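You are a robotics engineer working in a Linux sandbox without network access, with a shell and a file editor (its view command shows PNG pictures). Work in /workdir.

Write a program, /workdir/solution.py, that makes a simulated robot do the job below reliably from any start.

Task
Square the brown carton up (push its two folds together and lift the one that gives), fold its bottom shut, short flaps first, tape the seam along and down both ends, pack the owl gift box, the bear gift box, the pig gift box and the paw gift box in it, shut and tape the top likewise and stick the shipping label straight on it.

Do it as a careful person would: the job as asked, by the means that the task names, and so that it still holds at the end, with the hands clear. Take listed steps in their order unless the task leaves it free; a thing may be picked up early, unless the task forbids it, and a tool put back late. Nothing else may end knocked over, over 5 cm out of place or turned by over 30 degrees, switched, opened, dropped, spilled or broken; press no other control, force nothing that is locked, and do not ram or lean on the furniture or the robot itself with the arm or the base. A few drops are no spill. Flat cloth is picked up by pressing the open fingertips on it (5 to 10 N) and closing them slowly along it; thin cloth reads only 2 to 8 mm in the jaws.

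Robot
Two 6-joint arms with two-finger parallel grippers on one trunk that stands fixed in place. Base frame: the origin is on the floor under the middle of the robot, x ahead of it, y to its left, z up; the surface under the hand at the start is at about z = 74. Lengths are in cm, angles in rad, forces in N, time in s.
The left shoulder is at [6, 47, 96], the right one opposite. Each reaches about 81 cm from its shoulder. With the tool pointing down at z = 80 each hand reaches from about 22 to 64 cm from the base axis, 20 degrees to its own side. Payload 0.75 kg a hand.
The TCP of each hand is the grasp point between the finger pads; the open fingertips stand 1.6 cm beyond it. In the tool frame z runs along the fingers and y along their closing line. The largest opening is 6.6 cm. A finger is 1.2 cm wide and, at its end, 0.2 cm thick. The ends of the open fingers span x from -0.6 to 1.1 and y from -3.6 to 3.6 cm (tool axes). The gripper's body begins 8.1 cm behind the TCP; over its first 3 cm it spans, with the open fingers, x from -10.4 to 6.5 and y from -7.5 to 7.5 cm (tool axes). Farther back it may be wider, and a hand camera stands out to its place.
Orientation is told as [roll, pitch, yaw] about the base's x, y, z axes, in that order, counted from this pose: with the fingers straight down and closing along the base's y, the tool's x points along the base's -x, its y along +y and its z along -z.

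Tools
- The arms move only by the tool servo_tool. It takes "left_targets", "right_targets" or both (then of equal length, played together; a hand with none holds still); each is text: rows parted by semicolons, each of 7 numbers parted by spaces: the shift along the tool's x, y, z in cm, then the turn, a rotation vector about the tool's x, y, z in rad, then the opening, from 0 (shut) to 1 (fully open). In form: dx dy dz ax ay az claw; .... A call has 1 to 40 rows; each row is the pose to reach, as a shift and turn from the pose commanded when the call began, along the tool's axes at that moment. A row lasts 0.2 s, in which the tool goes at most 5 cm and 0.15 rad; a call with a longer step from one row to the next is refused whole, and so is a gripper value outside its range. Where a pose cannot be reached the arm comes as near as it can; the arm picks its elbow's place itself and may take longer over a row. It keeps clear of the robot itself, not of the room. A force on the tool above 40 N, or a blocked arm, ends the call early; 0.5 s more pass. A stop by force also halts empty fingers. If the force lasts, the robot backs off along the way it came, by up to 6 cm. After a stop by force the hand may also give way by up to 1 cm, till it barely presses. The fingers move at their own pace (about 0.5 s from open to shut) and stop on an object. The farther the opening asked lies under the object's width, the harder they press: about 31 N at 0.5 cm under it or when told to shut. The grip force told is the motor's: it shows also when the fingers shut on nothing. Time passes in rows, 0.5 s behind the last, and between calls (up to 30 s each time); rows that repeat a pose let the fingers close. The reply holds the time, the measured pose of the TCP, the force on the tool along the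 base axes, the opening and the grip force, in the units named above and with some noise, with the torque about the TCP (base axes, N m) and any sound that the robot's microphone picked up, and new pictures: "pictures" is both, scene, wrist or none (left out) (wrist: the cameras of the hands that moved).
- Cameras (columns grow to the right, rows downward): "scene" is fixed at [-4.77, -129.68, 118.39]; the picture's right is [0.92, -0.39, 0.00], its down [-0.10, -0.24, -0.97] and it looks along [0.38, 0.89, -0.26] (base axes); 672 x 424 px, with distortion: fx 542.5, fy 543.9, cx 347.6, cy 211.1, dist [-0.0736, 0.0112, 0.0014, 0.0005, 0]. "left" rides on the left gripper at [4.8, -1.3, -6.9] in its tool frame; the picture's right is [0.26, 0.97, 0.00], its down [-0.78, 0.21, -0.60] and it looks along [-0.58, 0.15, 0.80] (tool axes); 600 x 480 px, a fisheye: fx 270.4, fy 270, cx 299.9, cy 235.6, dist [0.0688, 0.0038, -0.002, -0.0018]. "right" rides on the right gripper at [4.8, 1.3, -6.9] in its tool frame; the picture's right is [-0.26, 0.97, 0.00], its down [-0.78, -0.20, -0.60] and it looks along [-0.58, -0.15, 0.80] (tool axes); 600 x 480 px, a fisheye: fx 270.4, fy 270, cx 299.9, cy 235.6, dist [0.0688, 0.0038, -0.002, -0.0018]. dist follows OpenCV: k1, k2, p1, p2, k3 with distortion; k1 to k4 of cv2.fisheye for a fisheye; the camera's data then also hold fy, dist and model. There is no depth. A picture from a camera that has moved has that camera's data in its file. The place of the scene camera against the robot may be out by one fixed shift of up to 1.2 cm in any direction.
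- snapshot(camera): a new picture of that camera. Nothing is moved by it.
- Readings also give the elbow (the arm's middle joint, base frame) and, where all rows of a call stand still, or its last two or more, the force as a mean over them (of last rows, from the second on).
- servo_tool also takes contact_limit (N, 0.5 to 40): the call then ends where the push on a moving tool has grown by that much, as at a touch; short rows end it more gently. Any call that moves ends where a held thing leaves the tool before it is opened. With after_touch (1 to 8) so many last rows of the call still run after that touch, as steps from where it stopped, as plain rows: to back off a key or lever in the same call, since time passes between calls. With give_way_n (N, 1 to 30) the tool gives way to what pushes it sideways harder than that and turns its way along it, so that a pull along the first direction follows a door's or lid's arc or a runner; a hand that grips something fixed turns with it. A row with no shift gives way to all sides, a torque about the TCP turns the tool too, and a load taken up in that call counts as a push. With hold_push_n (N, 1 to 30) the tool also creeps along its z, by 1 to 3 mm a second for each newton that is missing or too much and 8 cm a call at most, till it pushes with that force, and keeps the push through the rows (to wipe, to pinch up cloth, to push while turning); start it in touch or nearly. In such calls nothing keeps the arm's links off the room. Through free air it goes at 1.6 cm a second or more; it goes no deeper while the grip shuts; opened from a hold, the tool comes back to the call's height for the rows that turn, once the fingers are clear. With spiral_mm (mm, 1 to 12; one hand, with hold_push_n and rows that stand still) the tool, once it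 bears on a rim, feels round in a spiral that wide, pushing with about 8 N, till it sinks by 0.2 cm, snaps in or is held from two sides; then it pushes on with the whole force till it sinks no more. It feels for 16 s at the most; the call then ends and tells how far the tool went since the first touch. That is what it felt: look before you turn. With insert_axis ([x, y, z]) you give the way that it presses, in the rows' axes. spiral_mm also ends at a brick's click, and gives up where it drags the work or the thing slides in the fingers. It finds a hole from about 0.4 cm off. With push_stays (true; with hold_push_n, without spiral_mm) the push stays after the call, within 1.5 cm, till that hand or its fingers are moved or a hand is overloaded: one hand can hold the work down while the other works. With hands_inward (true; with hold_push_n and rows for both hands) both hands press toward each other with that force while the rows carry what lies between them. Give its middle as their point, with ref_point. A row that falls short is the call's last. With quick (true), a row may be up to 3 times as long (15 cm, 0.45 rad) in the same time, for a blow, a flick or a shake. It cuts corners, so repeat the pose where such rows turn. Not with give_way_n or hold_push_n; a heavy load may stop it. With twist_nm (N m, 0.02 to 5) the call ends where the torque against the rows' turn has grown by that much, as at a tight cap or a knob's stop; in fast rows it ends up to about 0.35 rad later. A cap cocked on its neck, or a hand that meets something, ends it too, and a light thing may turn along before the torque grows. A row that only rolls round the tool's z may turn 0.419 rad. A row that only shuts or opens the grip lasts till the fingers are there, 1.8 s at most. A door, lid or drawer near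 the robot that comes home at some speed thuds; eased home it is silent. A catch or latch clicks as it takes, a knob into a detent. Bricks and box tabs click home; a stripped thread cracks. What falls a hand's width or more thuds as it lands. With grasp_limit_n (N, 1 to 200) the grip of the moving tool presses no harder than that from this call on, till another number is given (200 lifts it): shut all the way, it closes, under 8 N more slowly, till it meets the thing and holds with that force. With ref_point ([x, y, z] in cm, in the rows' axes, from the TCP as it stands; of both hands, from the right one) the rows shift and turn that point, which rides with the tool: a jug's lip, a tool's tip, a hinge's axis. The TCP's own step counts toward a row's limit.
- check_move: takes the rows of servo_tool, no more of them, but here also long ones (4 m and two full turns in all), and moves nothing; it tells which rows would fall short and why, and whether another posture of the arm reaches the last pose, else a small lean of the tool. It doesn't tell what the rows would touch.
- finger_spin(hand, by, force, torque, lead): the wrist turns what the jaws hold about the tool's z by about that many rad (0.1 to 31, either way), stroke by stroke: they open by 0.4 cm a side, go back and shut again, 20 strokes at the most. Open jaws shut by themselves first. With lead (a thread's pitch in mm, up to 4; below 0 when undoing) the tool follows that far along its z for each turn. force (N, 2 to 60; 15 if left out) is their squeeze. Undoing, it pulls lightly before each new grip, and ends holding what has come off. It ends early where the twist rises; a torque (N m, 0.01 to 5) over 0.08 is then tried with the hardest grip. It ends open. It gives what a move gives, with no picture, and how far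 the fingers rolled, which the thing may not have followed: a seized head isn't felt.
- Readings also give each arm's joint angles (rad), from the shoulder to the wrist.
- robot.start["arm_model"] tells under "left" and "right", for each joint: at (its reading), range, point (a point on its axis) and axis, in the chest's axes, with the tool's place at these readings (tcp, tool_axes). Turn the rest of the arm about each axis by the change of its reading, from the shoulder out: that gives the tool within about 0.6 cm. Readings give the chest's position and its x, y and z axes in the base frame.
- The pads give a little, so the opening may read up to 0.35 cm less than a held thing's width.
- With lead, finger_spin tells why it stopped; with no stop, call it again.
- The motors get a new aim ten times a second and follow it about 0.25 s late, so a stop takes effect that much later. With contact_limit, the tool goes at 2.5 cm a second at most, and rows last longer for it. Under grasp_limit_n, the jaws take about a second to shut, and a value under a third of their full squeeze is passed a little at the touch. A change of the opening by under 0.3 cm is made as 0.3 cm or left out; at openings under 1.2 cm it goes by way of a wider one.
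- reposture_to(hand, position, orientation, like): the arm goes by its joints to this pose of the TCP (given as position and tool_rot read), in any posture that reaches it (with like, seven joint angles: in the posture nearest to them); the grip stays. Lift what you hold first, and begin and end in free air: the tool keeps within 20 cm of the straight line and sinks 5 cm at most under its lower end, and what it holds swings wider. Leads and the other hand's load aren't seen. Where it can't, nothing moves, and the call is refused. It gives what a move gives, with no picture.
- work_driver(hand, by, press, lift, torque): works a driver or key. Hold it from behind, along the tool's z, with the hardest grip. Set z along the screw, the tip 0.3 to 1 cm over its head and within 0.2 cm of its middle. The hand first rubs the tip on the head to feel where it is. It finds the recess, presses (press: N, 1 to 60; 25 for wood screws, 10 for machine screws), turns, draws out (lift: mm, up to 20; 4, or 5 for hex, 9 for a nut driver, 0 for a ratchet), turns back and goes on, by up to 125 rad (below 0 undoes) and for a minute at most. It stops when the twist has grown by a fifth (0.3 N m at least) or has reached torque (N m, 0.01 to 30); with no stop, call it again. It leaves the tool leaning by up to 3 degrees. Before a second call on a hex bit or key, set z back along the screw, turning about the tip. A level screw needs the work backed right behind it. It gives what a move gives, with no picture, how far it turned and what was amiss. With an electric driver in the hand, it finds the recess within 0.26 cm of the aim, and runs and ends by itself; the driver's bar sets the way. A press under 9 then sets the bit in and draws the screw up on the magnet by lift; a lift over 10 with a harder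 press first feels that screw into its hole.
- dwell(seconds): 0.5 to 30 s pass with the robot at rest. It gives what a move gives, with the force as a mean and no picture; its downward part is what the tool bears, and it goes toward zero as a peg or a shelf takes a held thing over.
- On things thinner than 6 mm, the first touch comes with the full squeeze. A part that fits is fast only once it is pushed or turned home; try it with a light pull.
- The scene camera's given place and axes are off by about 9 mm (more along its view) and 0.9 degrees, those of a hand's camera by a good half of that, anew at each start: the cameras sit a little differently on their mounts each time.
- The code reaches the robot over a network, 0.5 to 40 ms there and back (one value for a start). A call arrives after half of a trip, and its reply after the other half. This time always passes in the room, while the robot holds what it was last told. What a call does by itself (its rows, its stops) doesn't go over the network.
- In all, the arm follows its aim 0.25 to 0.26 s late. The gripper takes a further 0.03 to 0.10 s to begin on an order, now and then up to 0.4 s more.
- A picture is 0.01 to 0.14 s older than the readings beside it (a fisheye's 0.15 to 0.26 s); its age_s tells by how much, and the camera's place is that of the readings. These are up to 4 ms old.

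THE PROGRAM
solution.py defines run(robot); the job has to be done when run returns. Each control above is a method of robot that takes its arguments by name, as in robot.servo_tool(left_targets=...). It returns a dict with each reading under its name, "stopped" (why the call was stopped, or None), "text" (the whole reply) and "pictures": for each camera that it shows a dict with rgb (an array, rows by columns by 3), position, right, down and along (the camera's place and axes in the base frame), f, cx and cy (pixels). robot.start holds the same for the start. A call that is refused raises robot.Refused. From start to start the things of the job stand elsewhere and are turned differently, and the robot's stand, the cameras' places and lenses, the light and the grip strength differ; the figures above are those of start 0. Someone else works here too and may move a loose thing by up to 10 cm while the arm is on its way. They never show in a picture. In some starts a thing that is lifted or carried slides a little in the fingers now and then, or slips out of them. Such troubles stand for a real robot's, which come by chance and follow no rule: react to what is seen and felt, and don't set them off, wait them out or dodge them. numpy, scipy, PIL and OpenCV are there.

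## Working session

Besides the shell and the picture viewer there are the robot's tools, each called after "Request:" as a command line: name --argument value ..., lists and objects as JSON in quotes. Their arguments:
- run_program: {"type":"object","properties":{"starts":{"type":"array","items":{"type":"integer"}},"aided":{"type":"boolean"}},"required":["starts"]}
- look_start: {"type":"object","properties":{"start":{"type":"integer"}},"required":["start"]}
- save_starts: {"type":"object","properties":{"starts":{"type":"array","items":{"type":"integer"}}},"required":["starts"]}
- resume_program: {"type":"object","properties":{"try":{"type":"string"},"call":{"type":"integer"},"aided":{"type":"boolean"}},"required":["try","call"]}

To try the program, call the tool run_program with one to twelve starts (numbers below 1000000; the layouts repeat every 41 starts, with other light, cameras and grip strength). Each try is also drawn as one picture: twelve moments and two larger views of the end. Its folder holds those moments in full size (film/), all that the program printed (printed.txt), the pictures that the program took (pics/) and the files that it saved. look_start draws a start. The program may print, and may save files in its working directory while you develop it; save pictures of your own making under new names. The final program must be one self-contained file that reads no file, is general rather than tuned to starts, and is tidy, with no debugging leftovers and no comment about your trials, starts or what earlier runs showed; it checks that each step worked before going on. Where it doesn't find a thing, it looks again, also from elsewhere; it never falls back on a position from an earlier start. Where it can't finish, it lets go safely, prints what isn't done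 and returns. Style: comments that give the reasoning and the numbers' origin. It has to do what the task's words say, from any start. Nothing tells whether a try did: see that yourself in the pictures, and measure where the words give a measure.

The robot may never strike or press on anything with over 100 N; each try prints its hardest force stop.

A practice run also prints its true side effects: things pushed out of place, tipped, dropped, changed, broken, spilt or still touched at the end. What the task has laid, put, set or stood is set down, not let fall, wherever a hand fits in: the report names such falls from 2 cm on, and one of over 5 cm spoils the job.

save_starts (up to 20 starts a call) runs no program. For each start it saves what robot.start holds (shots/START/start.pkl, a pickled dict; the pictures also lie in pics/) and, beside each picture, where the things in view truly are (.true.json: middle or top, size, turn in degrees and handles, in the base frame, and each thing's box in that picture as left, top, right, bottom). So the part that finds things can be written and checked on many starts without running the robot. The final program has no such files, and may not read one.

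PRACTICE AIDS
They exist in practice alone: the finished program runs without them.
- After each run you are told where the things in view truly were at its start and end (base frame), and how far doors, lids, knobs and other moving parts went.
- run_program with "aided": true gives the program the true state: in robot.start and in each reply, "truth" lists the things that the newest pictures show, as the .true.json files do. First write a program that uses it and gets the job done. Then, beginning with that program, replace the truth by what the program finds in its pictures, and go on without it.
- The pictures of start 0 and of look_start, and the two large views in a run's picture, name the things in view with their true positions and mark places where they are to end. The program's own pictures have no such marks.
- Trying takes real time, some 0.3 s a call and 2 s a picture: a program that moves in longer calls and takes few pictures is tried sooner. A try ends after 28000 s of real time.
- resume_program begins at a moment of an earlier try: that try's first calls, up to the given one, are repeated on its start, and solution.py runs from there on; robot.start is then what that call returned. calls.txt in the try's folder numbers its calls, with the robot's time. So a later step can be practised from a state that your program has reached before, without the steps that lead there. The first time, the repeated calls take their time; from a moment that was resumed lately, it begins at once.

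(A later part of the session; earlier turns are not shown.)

```bash
cd /workdir && cat p/70_plans*
```

```text
# ==== Planning the steps ==========================================================================
# Each planner lists the ways in which a step could be done and returns the one with most room.

PAD = at(z=0.5)  # the pads bear 0.5 cm behind the fingertips; a held thing swivels about that point
ALL_ROUND = range(-180, 180, 45)


def plan_look(scene, hand, beside, target, distance, slope, azimuth=None):
    """A pose from which the hand's camera looks down on a point at about this slope. The point is
    put some 20 degrees from the fingers' line, where the open fingers hide nothing."""
    o = options(azimuth=range(-180, 180, 20), slope=slope - vec(0, 10, 20, 30, -10),
                roll=range(-180, 180, 30), off=(8, 20, 32), far=(1, 0.85, 1.2))
    paths = (at(*target) @ rz(o.azimuth) @ ry(o.slope) @ rx(o.roll) @ at(-distance * o.far)
             @ ry(o.off - 90) @ DOWN @ at(*-CAMERA[hand.side]))
    cost = ((o.slope - slope) / 15) ** 2 + ((o.off - 20) / 20) ** 2 + (4 * (o.far - 1)) ** 2
    cost += norm(posture(hand.side, paths)[0] - posture(hand.side, hand.aim)[0]) / 300
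    if azimuth is not None:
        cost += (wrap(o.azimuth - azimuth) / 25) ** 2
    return scene.best(hand.side, paths, 1, scene.blocks(), o, cost, hand.load.bulk, beside, 3.5)


def plan_tour(scene, side, beside, random):
    """Nine poses that look at the things, in postures as unlike each other as can be."""
    marks = np.array([place(block.pose) for block in scene.blocks()])
    o = options(draw=range(1500))
    targets = 0.7 * random.choice(marks, o.draw.shape) + 0.3 * marks.mean(0)
    azimuth, slope, roll, far = random.uniform((-180, 30, -70, 20), (180, 90, 70, 34), o.draw.T.shape + (4,)).T
    paths = (at(*np.moveaxis(targets, -1, 0)) @ rz(azimuth) @ ry(slope) @ rx(roll) @ at(-far) @ ry(-70)
             @ DOWN @ at(*-CAMERA[side]))
    plans = scene.ranked(side, paths, 1, scene.blocks(), o, beside=beside, enough=5, count=90)
    poses = np.array([plan.path[0] for plan in plans if plan.room > 4])
    expect(len(poses) >= 9, f'the {side} hand has no room to look round')
    joints, chosen = posture(side, poses)[0] / (20, 15, 25, 25, 18, 80), [0]
    while len(chosen) < 9:
        chosen.append(norm(joints[:, None] - joints[chosen]).min(1).argmax())
    return poses[sorted(chosen, key=lambda k: -joints[k, 5])]


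# ---- Gift boxes

def plan_take_gift(scene, name, side, carton=None):
    """Across a side that fits the jaws, at the box's middle, so that it hangs in balance; and, if
    it is to go into a carton, with a grip that gets it there."""
    gift = scene.things[name]
    fits = [a for a, half in ((0, gift.half[1]), (90, gift.half[0])) if 2 * half < JAW - 1]
    o = options(azimuth=[a + turn for a in fits for turn in (0, 180)],
                lean=(-25, -12, 0, 10, 20, 28, 36, 45), tilt=(0, -12, 12), along=vec(0, -0.25, 0.25, -0.5, 0.5) * gift.half[0])
    grips = rz(o.azimuth) @ at(o.along) @ pointing(0, o.lean, 0, o.tilt) @ PAD
    cost = ((o.lean - PACKING_LEAN) / 15) ** 2 + (o.tilt / 8) ** 2 + o.along ** 2
    plans = scene.ranked(side, gift.pose @ grips @ at(z=vec(-13, -6, 0)), 1, scene.blocks(name), o, cost,
                         enough=1.2, count=12 if carton else 1)
    if carton:
        plans = [tightened(plan, plan_pack(scene, carton, name, side, inv(gift.pose) @ plan.path[-1]).room)
                 for plan in plans]
    return min(plans, key=lambda plan: plan.cost)


def plan_lift(scene, hand):
    """Straight up, or first aside if the box lies under the label or a flap."""
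    o = options(aside=(0, 2, 4), azimuth=ALL_ROUND)
    aside = o.aside * vec(0.5, 1, 1, 1, 1)
    paths = at(aside * cos(o.azimuth), aside * sin(o.azimuth), vec(0.8, 1.2, 3, 5, 8)) @ hand.aim
    return scene.best(hand.side, paths, hand.width / JAW, scene.blocks(), o, o.aside / 10, hand.load.bulk, enough=1)


def plan_park_gift(scene, gift, side, grip, needed, packer):
    """To a free place that the other steps don't need, within easy reach of the hand that packs.
    The other hand may also choose a needed place, from which the box is then moved on."""
    radius = norm(gift.half[:2])
    spots = lattice(range(22, 64, 2), range(-50, 44, 2), [TABLE + gift.half[2]])
    there = balls(spots[:, None], radius)
    free = np.array([scene.gaps(there, scene.blocks()).min(1), scene.inside_edge(spots) - radius + 1,
                     gap_between(there, needed)])
    crowded, outside, in_the_way = np.maximum(5 - free, 0) ** 2 / 2 + 99 * (free < 1)
    reach = norm(spots[:, None, :2] - [SHOULDER[side][:2], SHOULDER[packer][:2]])
    costs = (crowded + outside + np.minimum(in_the_way, 999 if side == packer else 4)
             + (np.maximum(np.abs(reach - 46).max(1) - 8, 0) / 3) ** 2 + norm(spots - place(gift.pose)) / 30)
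    o = options(spot=np.argsort(costs)[:300], turn=range(0, 360, 20))
    k = o.spot.astype(int)
    paths = at(spots[k, 0], spots[k, 1], spots[k, 2] + vec(7, 0)) @ rz(o.turn) @ grip
    plans = scene.ranked(side, paths, 1, scene.blocks(), o,
                         costs[k] + np.abs(wrap(o.turn - yaw(gift.pose))) / 200, enough=3, count=400)

    def later(plan):
        taking = plan_take_gift(scene.without(gift=gift.but(pose=plan.path[-1] @ inv(grip))), 'gift', packer)
        yield tightened(taking, 6 * taking.room, 3)

    return cheapest([(plan.cost, plan) for plan in plans], later)[0]


# The order of packing, and for each box how far from the seam it goes and on top of which. The
# short flaps have to swing far into the carton to stay shut, so the boxes go in two stacks across
# its middle, where those flaps leave 6 cm free.
SLOTS = {'owl': (-3.2, None), 'pig': (5.0, None), 'paw': (4.8, 'pig'), 'bear': (-3.2, 'owl')}
PACKING_LEAN = 28  # lifts the hand's bracket over the rim, and still keeps its camera off the boxes


def slot(name):
    """The box's middle in the carton's frame."""
    y, below = SLOTS[name]
    return vec(0, y, BOARD - WALL + GIFT_SIZES[name][2] / 2 + (GIFT_SIZES[below][2] if below else 0))


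def plan_pack(scene, carton, name, side, grip):
    """Down near the middle, out to the slot below the rim but above the other boxes, and down.

    The box may come down a little tilted; it then stands on an edge and settles when let go.
    """
    half, (_, y, z) = vec(*GIFT_SIZES[name]) / 2, slot(name)
    o = options(turn=range(-90, 181, 90 if half[0] == half[1] else 180),
                pitch=(0, -6, 6, -14, 14), tilt=(0, -8, 8))
    attitude = rz(o.turn) @ rx(o.tilt) @ ry(o.pitch)
    heights = z - half[2] + np.abs(attitude[..., 2, :3]) @ half + vec(19, 9, 5.5, 0)
    paths = carton.pose @ at(0, y * vec(0.3, 0.5, 1, 1), heights) @ attitude @ grip
    packed = [Block(carton.pose @ at(*slot(other)) @ rz(90), vec(*GIFT_SIZES[other]) / 2, 1)
              for other in itertools.takewhile(name.__ne__, SLOTS)]
    blocks = scene.blocks('carton', *SLOTS) + worked_on(carton.blocks(), 0.1) + packed
    return scene.best(side, paths, 0.92, blocks, o, (o.pitch / 10) ** 2 + (o.tilt / 10) ** 2, enough=1.5)


# ---- Squaring up

def plan_stroke(scene, carton, goal, handles, claw=0):
    """Fingertips that are pressed on the carton at these handles slide it over the table."""
    o = options(azimuth=(0, -45, -90), lean=(0, 15, 30, 42), roll=ALL_ROUND)
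    track, blocks = blend(carton.pose, goal, vec(0, 0, 0.33, 0.67, 1, 1)), scene.blocks('carton')
    hands = at(z=vec(5, 0, 0, 0, 0, 5)) @ pointing(o.azimuth, o.lean, o.roll)
    plans = [scene.ranked(side, track @ at(*handle) @ hands, claw, blocks, o,
                          (o.lean / 40) ** 2 + np.abs(o.roll) / 400, count=20) for side, handle in handles.items()]
    *left, right = best_pair(*plans) if LEFT in handles else plans[0][:1]
    sweep = moved(track, carton.bulk)
    gaps = scene.gaps(sweep, blocks)[:, len(FIXED) + 2:]
    spare = (gaps - np.minimum(gaps[0], 1.5)).min(initial=0)
    return [*left, tightened(right, 2 + 2 * spare)._replace(swept=np.concatenate([right.swept, sweep], 1))]


def plan_drag(scene, carton, goal):
    """The strokes that get it there. The flat carton turns as it likes under one hand, so two press
    on the ends of the wall that it lies on. The right one may first have to fetch it nearer."""
    if goal is carton:
        return []
    if isinstance(carton, Carton):
        return [plan_stroke(scene, carton, goal.pose, {RIGHT: (0, 0, 0.3)}, 1)]  # astride the tape
    both = {LEFT: (0, 9, 0.7), RIGHT: (0, -10, 1.1)}
    ways = [[plan_stroke(scene, carton, goal.pose, both)]]
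    for share in (0.6, 1) * bool(least_room(ways[0][0]) < 1):
        nearer = Flat(at(*share * (goal.middle - carton.middle)) @ carton.pose)
        ways.append([plan_stroke(scene, carton, nearer.pose, {RIGHT: (0, -WIDTH, 1.2)}),
                     plan_stroke(scene, nearer, goal.pose, both)])
    return min(ways, key=lambda way: sum(plan.cost + 1 for plan in itertools.chain(*way)))


def on_arc(angle):
    """Where the right fold is, in the flat carton's frame, when the short walls have risen so."""
    return at(0, -LENGTH - 2 * WIDTH * cos(angle), BOARD / 2 + 2 * WIDTH * sin(angle))


OVERBEND = 133  # creases spring back by some 45 degrees, and the walls' go no further than 135


def hardest_squeeze(flat):
    """The right arm stops as blocked once a push bends its first joint by about 7 degrees."""
    lever = abs(apply(inv(flat.pose), [SHOULDER[RIGHT]])[0, 0])
    return min(625 / lever, 15)


def plan_square(scene, flat, risen=Flat.ANGLE):
    """The ends of shut fingers against the two folds, leaning so that nothing else touches them.
    A flat pad would bear on both layers and hold them shut."""
    o = options(x=(0, -2.5, 2.5), lean=(35, 40, 46), swing=(0, -20, 20, -40, 40), roll=(90, -90))
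    cost = (o.x / 3) ** 2 + (o.swing / 30) ** 2
    blocks = scene.blocks('carton')
    wall = Block(flat.pose @ at(0, LENGTH) @ rx(5) @ at(z=WIDTH), vec(DEPTH, 0.2, WIDTH), 5)
    paths = (flat.pose @ at(o.x, LENGTH + vec(2.2, 2.2, 0.3, 5, 12), vec(8, 0, 0, 6, 17))
             @ pointing(o.swing - 90, o.lean, o.roll))
    left = scene.best(LEFT, paths, 0, blocks + [wall], o, cost + ((o.lean - 42) / 15) ** 2)
    way = np.concatenate([at(0, -LENGTH - 2 * WIDTH - 2.2, vec(8, 0)), at(0, -2.2) @ on_arc(vec(risen)),
                          on_arc(np.linspace(risen, OVERBEND, 6))])
    paths = flat.pose @ at(o.x) @ way @ pointing(o.swing + 90, o.lean, o.roll)
    cost += ((o.lean - 35) / 15) ** 2 + ((o.x - left.choice.x) / 3) ** 2 + max(14 - hardest_squeeze(flat), 0) ** 2
    right = scene.best(RIGHT, paths, 0, blocks, o, cost)
    # Overbent, the left wall leans far out, and the carton may have slid 2 cm that way.
    leaning = flat.pose @ at(0, LENGTH + 2) @ rx(90 - OVERBEND) @ at(z=WIDTH)
    sweep = moved(leaning, filling((DEPTH, 0.2, WIDTH), 0.8))
    return tightened(left, scene.gaps(sweep, blocks).min()), right


def plan_stand(scene, tube, goal):
    """The upper bottom flap is pinched close to its crease, where it hardly bends. The carton is
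    tipped onto its top flaps and turned, just clear of the table."""
    o = options(roll=(0, 180), lean=(0, -10, 10, -20, 20), short=(0.8, 2.2), turn=(0, 180), lift=(3, 9))
    grip = at(0, WIDTH + BOARD / 2, o.short) @ pointing(0, o.lean, o.roll)
    slanted = at(0, WIDTH + BOARD / 2, o.short) @ pointing(0, o.lean, o.roll, -10)  # clears the bench
    middle = tube.pose @ at(z=-WALL / 2)
    share, tipped = vec(0, 0.05, 0.15, 0.4, 0.7, 1, 1), vec(90, 60, 30, 0, 0, 0, 0)
    x, y, _ = (place(middle) + np.outer(share, place(goal.pose) - place(middle))).T
    z = TABLE + (WIDTH + BOARD) * sin(tipped) + (goal.height - WALL / 2) * cos(tipped) + o.lift * vec(1, 1, 1, 1, 1, 1, 0)
    track = (at(x, y, z) @ rz(yaw(middle) + share * wrap(yaw(goal.pose) + o.turn - yaw(middle)))
             @ rx(tipped) @ at(z=WALL / 2))
    paths = chain(tube.pose @ at(0, vec(0.5, 0), vec(11, 0)) @ slanted, track @ grip, at(z=9.5) @ track[:, -1:] @ grip)
    cost = (o.lean / 15) ** 2 + o.short / 2 + o.lift / 20
    blocks = scene.blocks('carton')
    frames = chain(np.tile(tube.pose, (1, 2, 1, 1)), track, track[:, -1:])
    sweeps = moved(track, tube.bulk)
    cost = cost[:, 0] + np.maximum(2 - scene.gaps(sweeps, blocks).min((1, 2)), 0) ** 2
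    flap = Block(frames @ tube.parts[3].pose @ at(z=-1.5), tube.parts[3].half, 9)
    return scene.best(RIGHT, paths, 0.9, blocks + [flap], o, cost)


# ---- Flaps

def flap_way(flap, other, angle):
    """A fingertip's way from above and beside a flap round its crease, in the crease's frame. It
    goes nearer to the crease as the flap turns in, not to run off it.

    If the two flaps stand unlike, pushing both would shove the carton aside. Then the one that is
    further in goes first, and pins the carton down for the other."""
    if angle < 0:
        stages = np.linspace(max(flap, other), angle, 4)
    elif min(flap, other) > 45 or abs(flap - other) < 15:
        stages = np.linspace(min(flap, other, 50), angle, 4)
    else:
        stages = (min(flap, 50), 90, 90, angle) if flap > other else (flap, flap, 90, angle)
    angles = np.interp(np.linspace(0, 3, 10), range(4), stages)
    radii = np.interp(angles * np.sign(angle), (-45, 0, 45, 90, 130), (7, 6.3, 6.3, 5.3, 4.8))
    ends = vec(FLAP, radii[0]) * sin(angles[0])
    beside = ends.min() - 2.7 if angle > 0 else ends.max() + 2.9
    above = max(FLAP * cos(flap) + 3, FLAP * cos(other) + 3, 7)
    return at(np.r_[beside, beside, radii * sin(angles)], 0,
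              np.r_[above, radii[0] * cos(angles[0]), radii * cos(angles)])


def plan_bend(scene, carton, pair, angle):
    """Both hands at once push opposite flaps, so that the light carton stays where it is."""
    # Past 90 degrees a finger that leans more would bear on the rim.
    lean = 10 if angle < 0 else 42 if angle <= 90 else 0
    o = options(lean=lean + vec(0, -12, 8), tilt=(0, -15, 15, -28, 28, -40, 40), roll=ALL_ROUND, y=(0, -2, 2))
    cost = ((o.lean - lean) / 15) ** 2 + (o.tilt / 35) ** 2 + (o.roll % 90) / 200 + (o.y / 2) ** 2
    hands = at(0, o.y) @ pointing(0, o.lean, o.roll, o.tilt)
    panels = [block for i, block in enumerate(carton.blocks()) if i not in pair]
    blocks = scene.blocks('carton') + worked_on(panels, 3)
    creases = carton.pose @ carton.creases
    leftness = norm(place(creases) - SHOULDER[RIGHT]) - norm(place(creases) - SHOULDER[LEFT])
    pair = sorted(pair, key=lambda flap: -leftness[flap])
    return best_pair(*(
        scene.ranked(side, creases[flaps[0]] @ flap_way(*carton.flaps[flaps], angle) @ hands, 0,
                     blocks, o, cost, enough=1.5, count=50)
        for side, flaps in zip(SIDES, (pair, pair[::-1]))))


def plan_slide(scene, carton, goal, side=RIGHT, beside=NOTHING):
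    """One flap is pinched down to its crease, and the carton is led over the table by it."""
    standing = [i for i in range(4) if abs(carton.flaps[i]) < 55]
    expect(standing, 'no flap stands up to lead the carton by')
    o = options(flap=standing, roll=(90, -90), tilt=(0, -15, 15), short=(0.8, 2.5))
< truncated lines 256-282 >
... ry(90 + tilt) @ rx(-90) @ at(*-Gun.ROLLER)


def plan_take_gun(scene, gun):
    """The wrist's end stop may be in the way; a grip a little askew just turns the gun."""
    o = options(askew=(0, -4, 4, -8, 8, -12, 12), hang=GUN_HANG - vec(0, 7, 14))
    paths = gun.pose @ at(4.85, 0, vec(13, 5, 0)) @ rz(o.askew) @ at(-4.85) @ gun_grip(o.hang)
    scene = scene.without('gun')
    scene.bare = np.maximum(scene.bare, 3)  # there is no other grip, whatever lies near
    return scene.best(RIGHT, paths, 0.8, scene.blocks(), o,
                      (o.askew / 10) ** 2 + ((o.hang - GUN_HANG) / 12) ** 2, enough=1)


def plan_right_gun(scene, gun, home):
    """A fallen gun is led over the table by its handle, as far toward its place as the arm can.
    One that stands is rolled until it tips onto its proper side; one on the wrong side, until it
    stands."""
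    o = options(share=(1, 0.75, 0.5, 0.25, 0), lean=(0, -20, 20, 40), roll=(0, 180))
    rolled = 90 * round(atan2(gun.pose[2, 1], gun.pose[2, 2]) / 90)
    share, level = np.linspace(0, 1, 6), at(*place(gun.pose @ at(*Gun.HUB))) @ rz(yaw(gun.pose))
    track = (blend(level, home.pose @ at(*Gun.HUB), o.share * share)
             @ rx({0: 0, 90: -55, -90: 55}.get(rolled, 85) * share) @ inv(level) @ gun.pose)
    rims = np.vstack([Gun.rims[:, 0], Gun.ROLLER + lattice([0], [-1.25], (-2.4, 2.4))])
    lowest = apply(track, rims)[..., 2].min(-1)
    track = at(z=lowest[:, :1] - lowest) @ track
    paths = track @ at(4.85) @ rx(-rolled) @ pointing(0, o.lean, o.roll) @ PAD
    paths = chain(paths[:, :1] @ at(z=-11), paths, at(z=3) @ paths[:, -1:] @ at(z=-8))
    blocks = scene.blocks('gun')
    gaps = np.delete(scene.gaps(moved(track, Gun.bulk), blocks), 1, -1).min(-1)
    cost = 6 * (1 - o.share) + np.abs(o.lean) / 30 + 30 * np.maximum(np.minimum(gaps[:, :1], 1) - gaps, 0)
    return scene.best(RIGHT, paths, 0.9, blocks, o, cost.max(1), enough=1.5)


# The roller's way: x, z, the gun's tilt, and the push along x and z. The roller's radius is 1.25,
# and the gun gives by 0.5 in the fingers. Tape sticks under about 4 N and takes as much to unwind.
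# The roller goes wide of both corners, because it would catch in the step between the flaps and
# the wall; the tape is drawn taut over them.
ON_WALL, ON_TOP, TAPE_DOWN = LENGTH + BOARD + 0.75, BOARD / 2 + 0.75, -4.5
TAPE_START = vec((-15, -1, -30, 0, 0), (-ON_WALL - 2, TAPE_DOWN, -40, 0, 0),
                 (-ON_WALL - 0.5, TAPE_DOWN, -40, 1, 0), (-ON_WALL, TAPE_DOWN, -40, 5.5, 0))
TAPE_UP = vec((-ON_WALL, -3, -38, 5.5, 4), (-ON_WALL, 0.2, -33, 5.5, 5), (-12.3, 1.4, -29, 3, 5),
              (-11.7, 1.9, -24, 2, 3), (-10.8, 1.4, -15, 2, -3), (-10.5, ON_TOP, -8, 1, -12),
              (-3, ON_TOP, 0, 2, -13))
TAPE_ON = vec((5, ON_TOP, 15, 2, -13), (10, ON_TOP, 35, 2, -12), (12, ON_TOP, 40, 1, -9),
              (13, 1.4, 43, 0, -4), (14.3, 0.9, 47, 0, 0), (14.3, -1.7, 52, 0, 0),
              (ON_WALL, -1.7, 57, -5.5, 0), (ON_WALL, TAPE_DOWN, 62, -5.5, -1))
TAPE_CUT = vec(*[(ON_WALL, TAPE_DOWN, tilt, -4, 0) for tilt in (48, 40, 32, 24)])
TAPE_OFF = vec((17, TAPE_DOWN, 35, 0, 0), (16, 5, 10, 0, 0))


def plan_hold(scene, carton):
    """The left hand's two holds: open, with a finger on each long flap and its camera looking
    along the seam; and, once the tape holds the flaps, shut and beside the gun's way."""
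    shut = carton.with_flaps(range(4), 90)
    blocks = scene.blocks('carton', 'gun') + worked_on(shut.blocks(), 5)
    o = options(azimuth=(150, 160, 170, 180), lean=(28, 35, 42, 48))
    paths = carton.pose @ at(6, 0, vec(10, 0.3)) @ pointing(o.azimuth, o.lean)
    both = scene.best(LEFT, paths, 1, blocks, o, ((o.azimuth - 170) / 25) ** 2 + ((o.lean - 35) / 15) ** 2)
    o = options(azimuth=(95, 110, 125, 140), lean=(40, 47), x=(1, 3))
    paths = carton.pose @ at(o.x, -5.8, vec(5, 0.4)) @ pointing(o.azimuth, o.lean)
    return both, scene.best(LEFT, paths, 0, blocks, o, ((o.azimuth - 110) / 25) ** 2 + o.x / 5 - o.lean / 50 + 1)


def plan_tape(scene, carton, grip, holds):
    halves = np.vstack([TAPE_START, TAPE_UP]), np.vstack([TAPE_ON, TAPE_CUT, TAPE_OFF])
    path = carton.pose @ gun_at(*np.vstack(halves).T[:3]) @ grip
    beside = np.repeat([hold.swept[-1] for hold in holds], [len(half) for half in halves], 0)
    return scene.best(RIGHT, path[None], 0.3, scene.blocks('carton', 'gun'), options(only=[0]),
                      load=moved(inv(grip), Gun.bulk), beside=beside, enough=1.5)


# ---- Turning over

def plan_steady(scene, carton):
    """The left fingertips on the taped end, to pin the carton while the right ones push in."""
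    o = options(azimuth=range(140, 260, 20), lean=(10, 20, 30, 40), x=(1, 3))
    paths = carton.pose @ at(o.x, 5.5, vec(8, 0.4)) @ pointing(o.azimuth, o.lean)
    return scene.best(LEFT, paths, 0, scene.blocks('carton'), o, (o.lean / 40) ** 2 + o.x / 5)


def plan_turn_over(scene, carton, goal):
    """A shut carton offers only one grip: the side edge of a long flap at its open end. One finger
    nudges the short flap in to get behind it. The carton is rolled over about the seam with that
    flap passing over the top. The hand then points upward, which the table doesn't allow, so the
    carton is set on its far edge and laid down while the flap swivels in the fingers."""
    o = options(pitch=(28, 34), level=(2, 8), high=(20, 23), late=(0, 1), flap=(1, -1))
    half = carton.height / 2
    start = carton.pose @ at(z=-half)

    def grip(pitch, out=0.0):
        return (at(1.8 - LENGTH - out, o.flap * (WIDTH + BOARD / 2), 3.7 - half)
                @ pointing(0, 90 - pitch) @ PAD)

    tilts = (o.pitch + o.level) * vec(1, 0.75, 0.5, 0.25, 0)
    landing = (goal.pose @ at(LENGTH + 0.2, 0, -goal.height) @ ry(tilts)
               @ at(-LENGTH - 0.2, 0, half + BOARD / 2) @ rx(180))
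    rolled = np.linspace(0, 1, 9)
    share = np.where(o.late, rolled ** 2, rolled)
    first, last = place(start) + 8 * Z, place(landing[:, :1]) + 4 * Z
    x, y, z = np.moveaxis(first + share[..., None] * (last - first), -1, 0)
    z = z + (TABLE + o.high - z) * sin(180 * rolled)
    track = (at(x, y, z) @ rz(yaw(start) + share * wrap(yaw(goal.pose) - yaw(start)))
             @ ry(tilts[:, :1] * np.maximum(2 * rolled - 1, 0)) @ rx(180 * o.flap * rolled))
    paths = chain(start @ at(z=vec(10, 0, 0)) @ grip(o.pitch, vec(5, 4, 0)), track @ grip(o.pitch),
                  landing @ grip(tilts - o.level),
                  at(z=vec(0, 10)) @ landing[:, -1:] @ grip(-o.level, 5))
    blocks = scene.blocks('carton')
    gaps = scene.gaps(moved(track, balls(carton.bulk[:, :3] + half * Z, 2.5)), blocks, bare=-1)
    cost = (o.pitch - 28) / 10 + (o.high - 20) / 20 + o.level / 20 + (o.flap < 0)
    cost = cost[:, 0] + np.maximum(2.5 - gaps.min((1, 2)), 0) ** 2
    return scene.best(RIGHT, paths, 0.5, blocks, o, cost)


# ---- The label

LABEL_BITE = 1.6  # of the 2.4 cm that overhang the feeder


def plan_take_label(scene, feeder):
    """By the faces of its free end, with the hand as level as its bulk allows; then back and up."""
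    o = options(roll=(90, -90), askew=(0, -10, 10, -20, 20, -30, 30), lean=(70, 62))
    paths = (feeder.pose @ at(LABEL_BITE) @ rz(o.askew)
             @ at(vec(-6, -3.5, 0, -2, -5, -6), 0, vec(5, -0.2, -0.2, 0.2, 2, 14))
             @ pointing(0, o.lean, o.roll))
    return scene.best(LEFT, paths, 0.5, scene.blocks('feeder'), o,
                      (o.askew / 15) ** 2 + (70 - o.lean) / 8)


def label_grip(taken):
    """The hand in the label's frame. The label takes the fingers' slope, and droops 13 degrees."""
    return at(LABEL_BITE) @ ry(-13) @ rz(taken.askew) @ pointing(0, 90, taken.roll)


def label_spot(carton, choice):
    """Along the seam on one half of the top, as the leaflet shows."""
    return carton.pose @ at(0, choice.half, BOARD / 2) @ rz(choice.turn) @ at(-Label.HALF[0])


def plan_lay_label(scene, carton, grip):
    """Straight down; the far end touches first, too lightly to stick, and slides into place."""
    o = options(half=(3.5, -3.5), turn=(0, 180), lean=(65, 58))
    (x, y, _), fingers = place(grip), grip[:3, 2]
    paths = (label_spot(carton, o) @ at(x, y) @ rz(atan2(fingers[1], fingers[0]))
             @ at(vec(-0.5, 0, -3, -5, -8), 0, vec(10, 0.6, 0.6, 1.3, 7))
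             @ pointing(0, o.lean, -90 * np.sign(grip[2, 1])))
    blocks = scene.blocks('carton') + worked_on(carton.blocks(), 9)
    return scene.best(LEFT, paths, 0.2, blocks, o, (65 - o.lean) / 10)


def plan_pat(scene, label, spots, beside=NOTHING):
    """The right fingertips come down on these spots of the label, counted from its middle."""
    o = options(azimuth=range(-90, 91, 30), lean=(10, 25), roll=(0, 180))
    points = apply(label.pose @ at(Label.HALF[0]), [(*spots[0], 9), *((*spot, 0.2) for spot in spots)])
    blocks = scene.blocks('carton', 'label') + worked_on(scene.things['carton'].blocks(), 9)
    return scene.best(RIGHT, at(*points.T) @ pointing(o.azimuth, o.lean, o.roll), 0, blocks, o, o.lean / 50,
                      beside=beside, enough=1.5)


# ---- Where each step is done

SHORT_FOLD, LONG_FOLD = 145, 90  # a crease that is held for 20 s keeps 0.6 of its bend
EASED, SPREAD = -20, -45  # flaps that stand so are out of a hand's way, or of a loaded one's
SPLAY, SPLAYED = {EASED: -35, SPREAD: -72}, (EASED, EASED, SPREAD, SPREAD)


def cheapest(candidates, planner):
    """Of (cost, value) pairs, the value for which the planner's plans add least, with these."""
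    lowest, choice = np.inf, None
    for cost, value in sorted(candidates, key=lambda candidate: candidate[0]):
        plans, more = [], iter(planner(value))
        while cost < lowest - 0.3:
            plan = next(more, None)
            if plan is None:
                lowest, choice = cost, (value, plans)
            else:
                plans.append(plan)
                cost += plan.cost
    expect(choice, 'there is no room for the carton on the table')
    return choice


def carton_spots(scene, carton, xs, ys, azimuths, inside):
    """Places where the carton stands clear, with its middle at least `inside` the table's edge."""
    for x, y, azimuth in lattice(xs, ys, azimuths):
        spot = carton.standing(x, y, azimuth)
        room = scene.gaps(moved(spot.pose, spot.bulk), scene.blocks('carton')).min()
        margin = scene.inside_edge(place(spot.pose)) - inside
        if room > 1 and margin > 0:
            yield max(4 - room, 0) ** 2 / 3 + max(4 - margin, 0) ** 2 / 8, spot


def spots_near(scene, carton, xs, ys, turns, bother):
    x, y, _ = place(carton.pose)
    for cost, spot in carton_spots(scene, carton, x + vec(*xs), y + vec(*ys), yaw(carton.pose) + vec(*turns), 7):
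        yield cost + bother + apart(spot.pose, carton.pose)[0] / 8, spot


def taping_plans(scene, carton):
    holds = plan_hold(scene, carton)
    yield from holds
    for hang in (GUN_HANG - 5, GUN_STOP):
        yield plan_tape(scene, carton, gun_grip(hang), holds)


def upright_at(carton, flaps):
    return Carton(None, flaps, floored=True).put_at(carton)


def choose_taping_spot(scene):
    """The gun gets round both ends only if the seam runs from the far right to the near left."""
    def plans(carton):
        yield from taping_plans(scene, upright_at(carton, SPLAYED))
        shut = carton.with_flaps(range(4), 90)
        x, y, _ = place(carton.pose)
        yield plan_turn_over(scene, shut, upright_at(carton, SPLAYED).standing(x, y + 6, 105))
        yield plan_steady(scene, shut)
        yield from taping_plans(scene, carton)
        for end in (carton.with_flaps(LONG, EASED), upright_at(carton, SPLAYED)):
            yield from plan_bend(scene, end.with_flaps(SHORT, 90), LONG, LONG_FOLD)

    spots = carton_spots(scene, Carton(None), range(32, 49, 2), range(-26, -3, 2), (127, 135, 143, 151), 7.5)
    return cheapest([(cost + (norm(place(spot.pose) - SHOULDER[RIGHT]) / 4 - 11.3) ** 2 / 4, spot)
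                     for cost, spot in spots], plans)


def choose_folding_spot(scene, taping):
    """For the short flaps the left hand points straight down, so the taping spot may be too far."""
    def plans(carton):
        for end in (carton.with_flaps(LONG, EASED), upright_at(carton, SPLAYED)):
            yield from plan_bend(scene, end, SHORT, SHORT_FOLD)
            if carton is not taping:
                yield plan_slide(scene, end.with_flaps(SHORT, 90), end.put_at(taping))
        yield from plan_bend(scene, carton, LONG, SPLAY[EASED])

    return cheapest([(0, taping), *spots_near(scene, taping, range(-8, 5, 2), range(0, 15, 2), (0, -15, -30), 3)], plans)


def packing_plans(scene, carton, side):
    for name in ('paw', 'pig', 'owl', 'bear'):
        yield plan_pack(scene, carton, name, side, pointing(0, PACKING_LEAN) @ PAD)


def choose_packing_spot(scene, taping, side=LEFT):
    """Near enough to the left arm, and where the right one can set the carton down and fetch it."""
    def plans(carton):
        yield from packing_plans(scene, carton, side)
        yield plan_turn_over(scene, taping.with_flaps(range(4), 90), carton)
        yield plan_slide(scene, carton.with_flaps(range(4), 0), carton, LEFT)
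        yield plan_slide(scene, carton, upright_at(taping, SPLAYED))
        for pair in (LONG, SHORT):
            yield from plan_bend(scene, carton.with_flaps(pair, 0), pair, SPLAY[SPLAYED[pair[0]]])

    return cheapest(carton_spots(scene, upright_at(taping, SPLAYED), range(28, 47, 2), range(-18, 13, 2),
                                 (85, 95, 105, 115, 125, 135), 5.5), plans)


def choose_squaring_spot(scene, flat, folding):
    """Where the carton lies, or else the nearest place with room for both hands at its folds."""
    def plans(spot):
        yield from plan_square(scene, spot)
        yield plan_stand(scene, raised(Flat(spot.pose @ at(0, 2)), 90), folding)
        if spot is not flat:
            yield from itertools.chain(*plan_drag(scene, flat, spot))

    spots = [(0, flat)]
    for x, y, turn in lattice(range(-15, 10, 3), range(-12, 19, 3), range(-36, 37, 12)):
        pose = at(x, y) @ flat.pose @ Flat.MIDDLE @ rz(turn) @ inv(Flat.MIDDLE)
        ends = apply(pose @ Flat.MIDDLE, [(0, -LENGTH - WIDTH - 3, 0), (0, LENGTH + WIDTH + 3, 0)])
        if scene.inside_edge(ends).min() > 7:
            spots.append((6 + np.hypot(x, y) / 8 + abs(turn) / 12, Flat(pose)))
    return cheapest(spots, plans)


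def choose_labelling_spot(scene, carton):
    """Where the carton stands, or else the nearest place that leaves the way to the feeder free."""
    def plans(spot):
        there = scene.without(carton=spot)
        yield (taken := plan_take_label(there, scene.things['feeder']))
        yield plan_lay_label(there, spot, label_grip(taken.choice))
        if spot is not carton:
            yield from itertools.chain(*plan_drag(scene, carton, spot))

    return cheapest([(0, carton), *spots_near(scene, carton, range(-8, 5, 2), range(-16, 9, 2), [0], 8)], plans)
```

```bash
cd /workdir && cat p/30_things*
```

```text
# ==== The things ==================================================================================
# Their measures were taken from the things themselves.

TABLE = 74.0

# A block is a solid cuboid. Balls whose depth is under `bare` may touch it.
Block = namedtuple('Block', 'pose half bare', defaults=[-1.0])


def gap_to_block(bulk, block):
    out = np.abs(apply(inv(block.pose), bulk[..., :3])) - block.half
    deepest = np.maximum(np.maximum(out[..., 0], out[..., 1]), out[..., 2])
    gaps = norm(np.maximum(out, 0)) + np.minimum(deepest, 0) - bulk[..., 3]
    return np.where(bulk[..., 4] < block.bare, 99, gaps).min(-1)


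def worked_on(blocks, bare):
    return [block._replace(bare=bare) for block in blocks]


def filling(half, radius):
    """Balls that line a cuboid from within, its corners included."""
    inner = np.maximum(np.asarray(half) - 0.6 * radius, 0)
    grid = lattice(*(np.linspace(-h, h, int(np.ceil(h / radius / 1.3)) + 1) for h in inner))
    return balls(grid[np.isclose(np.abs(grid), inner).any(1)], radius)


def dashed(corners, step):
    """A closed line through the corners, cut into dashes [n, 2, 3] of about that length."""
    points = np.vstack([np.linspace(a, b, int(norm(b - a) / step + 0.6) or 1, endpoint=False)
                        for a, b in zip(corners, np.roll(corners, -1, 0))])
    return np.stack([points, np.roll(points, -1, 0)], 1)


def rectangle(pose, x, y, step=0.8):
    return dashed(apply(pose, [(x, y, 0), (-x, y, 0), (-x, -y, 0), (x, -y, 0)]), step)


def circle(centre, radius):
    return dashed(centre + place(rz(np.arange(0, 360, 12)) @ at(radius)), np.inf)


def faces_of(block, step):
    """The rims of a block's six faces."""
    turns = [rx(0), rx(180), rx(90), rx(-90), ry(90), ry(-90)]
    sizes = [np.abs(block.half @ turn[:3, :3]) for turn in turns]
    return [rectangle(block.pose @ turn @ at(z=z), x, y, step) for turn, (x, y, z) in zip(turns, sizes)]


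def outline_of(*rims):
    """The dashes of these rims; of two that lie on each other, only one."""
    dashes = np.concatenate(rims)
    middles = dashes.mean(1)
    return dashes[~np.tril(norm(middles[:, None] - middles) < 0.15, -1).any(1)]


class Thing:
    """Something with a pose. Its blocks (`parts`), the edges that can be seen on it (`outline`) and
    the blocks that bear its colour (`painted`) are given in its own frame."""
    parts = ()
    painted = property(lambda self: self.parts)
    PERIOD = 180  # turned by so much, it looks the same
    CLEAR = 0.8  # about this share of its outline shows as edges in a picture
    WEIGHT, BALANCE, CONTACT = 0.0, 0 * Z, 0 * Z  # where a held thing is heavy, or pushed with

    def __init__(self, pose):
        self.pose = pose

    @property
    def upright(self):
        return self.pose[2, 2] > 0.7

    @property
    def middle(self):
        return place(self.pose @ np.mean([part.pose for part in self.painted], 0))

    def but(self, **changes):
        twin = object.__new__(type(self))
        vars(twin).update(vars(self), **changes)
        return twin

    def blocks(self):
        return [part._replace(pose=self.pose @ part.pose) for part in self.parts]

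    def fallen(self):
        """The thing on the table under where it is, in each of the ways in which it can rest."""
        ground = at(*place(self.pose)[:2], TABLE) @ rz(yaw(self.pose))
        return [self.but(pose=ground @ rest) for rest in self.rests]

    def varied(self, change, frame):
        """The thing shifted and turned by six numbers, in the given frame."""
        return self.but(pose=frame @ from_steps(change[:6]) @ inv(frame) @ self.pose)


GIFT_SIZES = {'owl': (9.2, 5.4, 4.2), 'bear': (7.0, 5.0, 3.2),
              'pig': (5.2, 5.2, 3.4), 'paw': (5.2, 5.2, 2.8)}


class Gift(Thing):
    """A gift box. Its frame is at its middle, with z up."""
    rests = property(lambda self: at(z=self.half[2] + vec(0, 4)))  # it may lie on a packed one

    def __init__(self, pose, size):
        super().__init__(pose)
        self.half = vec(*size) / 2
        self.parts = [Block(at(), self.half)]
        self.bulk = filling(self.half, 0.9)
        x, y, z = self.half
        self.outline = outline_of(*faces_of(self.parts[0], 0.7), rectangle(at(z=z), 0.88 * x, 0.88 * y))


class Label(Thing):
    """The label. Its frame is at the middle of the end that overhangs the feeder, with x along it."""
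    HALF = vec(5.7, 3.8, 0.05)
    parts, outline = [Block(at(HALF[0]), HALF)], rectangle(at(HALF[0]), *HALF[:2])
    bulk = moved(at(HALF[0]), filling(HALF, 1.0))


class Feeder(Thing):
    """The feeder with the label on it, in the label's frame."""
    HEIGHT, PERIOD = 7.5, 360
    parts = [Block(at(8.7, 0, -3.8), vec(5.4, 5.9, 3.7)), *Label.parts]
    painted, outline = Label.parts, outline_of(Label.outline, *faces_of(parts[0], 1.0))


class Gun(Thing):
    """The tape gun. Its frame is at the middle of the handle, with x toward the nose and z along
    the roll's axis, which is upright while it lies on the table."""
    HEIGHT, WEIGHT, PERIOD, CLEAR = 2.9, 4.0, 360, 0.7
    BALANCE, HUB = vec(11, 1.5, 0), vec(12.7, 2.47, 0)
    CONTACT = ROLLER = vec(23.45, -3.3, 0)
    # On either side, or standing on its handle's end and either its roll or its roller.
    rests = at(z=vec(HEIGHT, 2.1, 3.05, 1.7)) @ ry(vec(0, -4, -21, -7)) @ rx(vec(0, 180, -90, 90))
    parts = [Block(at(0.28), vec(6.15, 1.0, 1.45)), Block(at(21, -1), vec(4.0, 3.6, 2.7)),
             Block(at(*HUB), vec(5.1, 2.7, 2.6)), Block(at(*HUB), vec(2.7, 5.1, 2.6))]
    rims = outline_of(*faces_of(parts[0], 1.0), circle(HUB + 2.7 * Z, 3.55),
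                      circle(HUB + 2.4 * Z, 5.3), circle(HUB - 2.4 * Z, 5.3))
    plate = dashed(np.c_[(5.45, 5.45, 15.8, 23.85, 23.25, 19), (-1.65, 3.95, 3.95, -3, -4, -2.85), [-HEIGHT] * 6], 1.0)
    bulk = np.vstack([balls(lattice((-4.5, -1, 2.5), [0], [0]), 1.9),
                      balls(HUB + place(rz(np.arange(0, 360, 60)) @ at(3)), 3.0),
                      balls([(19.5, -1, 0), (22.5, -2.3, 0), (22.5, 0.5, 0)], 2.7)])

    @property
    def capsized(self):
        """Then it shows the metal plate that it should lie on, which hides most of the roll."""
        return self.pose[2, 2] < -0.7

    @property
    def painted(self):
        return [self.parts[0], Block(at(*self.HUB + 2.7 * Z), vec(2.8, 2.8, 0))][:1 if self.capsized else 2]

    @property
    def outline(self):
        x, y, _ = self.rims[:, 0].T
        return np.vstack([self.rims[(x < 5.4) | (y > 4)], self.plate]) if self.capsized else self.rims


# The carton: half its inner length and width, its walls' height from crease to crease, the length
# of a flap, and the board's thickness.
LENGTH, WIDTH, WALL, FLAP, BOARD = 11.0, 8.0, 10.1, 8.0, 0.35
DEPTH = WALL / 2 + FLAP  # from the middle of a wall to the end of its flap
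SHORT, LONG = (0, 1), (2, 3)  # the flaps at +x and -x, and at -y and +y


class Flat(Thing):
    """The carton as it comes. Its frame is on the table under the middle of its lower long wall,
    with x toward the top flaps and y toward the left fold."""
    MIDDLE, HALF = at(0, -WIDTH, 0.6), vec(DEPTH, LENGTH + WIDTH, 0.6)
    ANGLE = 2  # the short walls' slope, by which the right fold stands 0.55 cm off the table
    parts = [Block(MIDDLE, HALF)]
    bulk = moved(MIDDLE, filling(HALF, 1.0))
    outline = rectangle(MIDDLE @ rx(-1) @ at(z=0.2), *HALF[:2])


class Carton(Thing):
    """The squared carton. Its frame is in the middle of the rim that is worked on, level with the
    long flaps' creases, with x along the seam and z out of the carton.

    `flaps` are the angles of that rim's flaps, 0 when straight and 90 when shut. `floored` says
    that the other end is shut, `skew` by how much the walls are out of square.
    """
    HALVES = WIDTH, WIDTH, LENGTH, LENGTH

    def __init__(self, pose, flaps=(0, 0, 0, 0), floored=False, skew=0.0):
        super().__init__(pose)
        self.flaps, self.floored, self.skew = vec(*flaps), floored, skew

    @property
    def height(self):
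        return WALL + (BOARD / 2 if self.floored else FLAP)

    def standing(self, x, y, azimuth):
        return self.but(pose=at(x, y, TABLE + self.height) @ rz(azimuth))

    def fallen(self):
        """Standing, or lying on a long wall; with one end shut, also upside down."""
        shut = self.floored or self.flaps.min() > 80
        carton = Carton(None, floored=shut).standing(*self.middle[:2], yaw(self.pose))
        middle = carton.pose @ at(z=WIDTH + BOARD - carton.height)
        facing = 180 * (self.pose[:3, 2] @ middle[:3, 1] > 0)
        lying = [carton.but(pose=middle @ rz(turn) @ rx(90) @ at(z=WALL / 2)) for turn in (facing, facing + 180)]
        return [carton, *lying, Carton(None, [90] * 4).put_at(carton)][:4 if shut else 2]

    def put_at(self, other):
        return self.standing(*place(other.pose)[:2], yaw(other.pose))

    def with_flaps(self, pair, angle):
        flaps = self.flaps.copy()
        flaps[list(pair)] = angle
        return self.but(flaps=flaps)

    @property
    def creases(self):
        """A frame at the middle of each flap's crease: x points inward, z out of the carton.
        The short flaps are creased one board lower, so that the long ones can lie on them."""
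        ends = rz(vec(180, 0)) @ at(-LENGTH) @ rz(self.skew) @ at(-BOARD / 2, 0, -BOARD)
        sides = rz(vec(90, -90) + self.skew) @ at(-WIDTH) @ rz(-self.skew) @ at(-BOARD / 2)
        return np.concatenate([ends, sides])

    @property
    def parts(self):
        """The four flaps, then the four walls."""
        creases, down = self.creases, self.height / 2
        flaps, walls = creases @ ry(self.flaps) @ at(z=FLAP / 2), creases @ at(z=-down)
        return ([Block(p, vec(BOARD / 2, h, FLAP / 2)) for p, h in zip(flaps, self.HALVES)]
                + [Block(p, vec(BOARD / 2, h, down)) for p, h in zip(walls, self.HALVES)])

    def panels(self, step):
        """The rims of the flaps, which are cut 0.25 cm narrow, and of the walls."""
        rims = []
        for crease, angle, half, low in zip(self.creases, self.flaps, self.HALVES, (BOARD, BOARD, 0, 0)):
            down = self.height / 2 - low
            rims += [rectangle(crease @ ry(angle) @ at(z=FLAP / 2) @ ry(-90), FLAP / 2, half - 0.25, step),
                     rectangle(crease @ at(z=-down) @ ry(-90), down, half + BOARD / 2, step)]
        return rims

    @property
    def outline(self):
        return np.concatenate(self.panels(1.0))

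    def varied(self, change, frame):
        return super().varied(change, frame).but(skew=self.skew + change[6], flaps=self.flaps + change[7:])

    @property
    def bulk(self):
        top = FLAP * max(0, cos(self.flaps).max())
        half = vec(LENGTH + BOARD, WIDTH + BOARD, (top + self.height) / 2)
        return moved(at(z=top - half[2]), filling(half, 2.5))


def raised(flat, angle):
    """The carton as it lies once its short walls have risen so, with its frame at the bottom rim."""
    middle = at(-WALL / 2, -WIDTH * cos(angle), BOARD + WIDTH * sin(angle))
    return Carton(flat.pose @ middle @ rz(-90) @ rx(90), skew=angle - 90)


def flattened(carton):
    """The reverse: how a lying carton would lie if flat, and how far its short walls have risen."""
    if isinstance(carton, Flat):
        return carton, Flat.ANGLE
    angle = 90 + carton.skew
    pose = carton.pose @ inv(raised(Flat(at()), angle).pose)
    return Flat(at(*place(pose)[:2], TABLE) @ rz(yaw(pose))), angle


# ==== The room that is left =======================================================================

# The robot's own bench, the arms' feet and the post behind them.
FIXED = [Block(at(-2.5, 0, 80.3), vec(20.5, 60, 3)), Block(at(-22, 3, 125), vec(5, 9, 45)),
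         Block(at(5, 47, 88), vec(9, 9, 5)), Block(at(5, -47, 88), vec(9, 9, 5))]
TABLE_TOP = Block(at(50, 0, TABLE - 50), vec(200, 200, 50))
MAP_X, MAP_Y = np.arange(10, 95, 0.5), np.arange(-95, 70, 0.5)

# One way of doing a step: the hand and its waypoints, the least clearance on the way, how much is
# wrong with it in all, the balls that it sweeps, and the values of the options that it took.
Plan = namedtuple('Plan', 'side path room cost swept choice')


def shortfall(room, enough):
    """What too little clearance costs; a collision costs far more."""
    return np.maximum(enough - room, 0) ** 2 + 30 * np.maximum(0.1 - room, 0)


def least_room(plans):
    return min(plan.room for plan in plans)


class Scene:
    """What is known of the table: the job's things, its near edge, and where else it is bare."""

    def __init__(self):
        self.things = {}
        self.edge = vec(0, 17)  # x = edge[0] * y + edge[1]
        # Distance from the nearest foreign thing. Until the table has been seen it is taken to
        # be covered with them, about 20 cm high.
        self.bare = np.full((len(MAP_X), len(MAP_Y)), -9.0)

    def blocks(self, *left_out):
        return [block for name, thing in self.things.items() if name not in left_out
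                for block in thing.blocks()]

    def without(self, *names, **added):
        scene = Scene()
        scene.edge, scene.bare = self.edge, self.bare
        scene.things = {name: thing for name, thing in self.things.items() if name not in names} | added
        return scene

    def inside_edge(self, points):
        return points[..., 0] - np.polyval(self.edge, points[..., 1])

    def gap_to_foreign(self, bulk):
        """Of foreign things only the ground is known. They are taken to rise from it at 2 in 1,
        which is steeper than the leaflet that leans behind the work."""
        i = np.clip((bulk[..., 0] - MAP_X[0]) * 2, 0, len(MAP_X) - 1).astype(int)
        j = np.clip((bulk[..., 1] - MAP_Y[0]) * 2, 0, len(MAP_Y) - 1).astype(int)
        rise = np.maximum(bulk[..., 2] - TABLE - 2, 0)
        return (0.9 * self.bare[i, j] + 0.45 * rise - bulk[..., 3]).min(-1)

    def gaps(self, bulk, blocks, bare=3.0):
        """Clearances of a set of balls, one for each obstacle, along the last axis."""
        blocks = [TABLE_TOP._replace(bare=bare), *FIXED, *blocks]
        gaps = [self.gap_to_foreign(bulk), *(gap_to_block(bulk, block) for block in blocks)]
        return np.stack(np.broadcast_arrays(*gaps), -1)

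    def ranked(self, side, paths, claw, blocks, choices, cost=0.0, load=NOTHING, beside=NOTHING,
               enough=2.0, count=1):
        """The best few of the paths. Each clearance under `enough` adds to an option's cost.

        `beside` are the other arm's balls. Options are looked at in the order of what their
        joints alone cost, until none that is left can be better.
        """
        joints, span = posture(side, paths)
        jumps = np.abs(np.diff(joints, axis=1)).max((1, 2), initial=0) > 120
        slack = np.where(jumps, -9, joint_room(joints, span).min(1))
        floor = np.ravel(cost) + shortfall(slack, enough)
        order, plans = np.argsort(floor), []
        for first in range(0, len(order), 24):
            batch = order[first:first + 24]
            if len(plans) == count and floor[batch[0]] >= plans[-1].cost - 0.3:
                break
            bulk = arm_bulk(side, joints[batch], claw, load)
            these = [b._replace(pose=b.pose[batch]) if b.pose.ndim == 4 else b for b in blocks]
            gaps = np.column_stack([self.gaps(bulk, these).min(1),
                                    gap_to_itself(bulk, load).min(1),
                                    gap_between(bulk, beside).min(1)])
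            costs = floor[batch] + shortfall(gaps, enough).sum(1)
            plans += [Plan(side, paths[i], min(slack[i], gaps[k].min()), costs[k], bulk[k],
                           SimpleNamespace(**{name: v[i, 0] for name, v in vars(choices).items()}))
                      for k, i in enumerate(batch)]
            plans = sorted(plans, key=lambda plan: plan.cost)[:count]
        return plans

    def best(self, *args, **kwargs):
        return self.ranked(*args, **kwargs)[0]


def tightened(plan, room, enough=2.0):
    """The plan with one more clearance taken into account."""
    return plan._replace(room=min(plan.room, room), cost=plan.cost + shortfall(room, enough))


def best_pair(lefts, rights):
    """Of two hands' plans, played together, the pair that goes best. Each arm may be 1 cm from
    where it is read, so they keep 1 cm more from each other than from things."""
    lowest, best = np.inf, None
    for left, right in sorted(itertools.product(lefts, rights), key=lambda pair: pair[0].cost + pair[1].cost):
        if left.cost + right.cost < lowest - 0.2:
            right = tightened(right, gap_between(left.swept, right.swept).min() - 1)
            if left.cost + right.cost < lowest:
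                lowest, best = left.cost + right.cost, (left, right)
    return best
```

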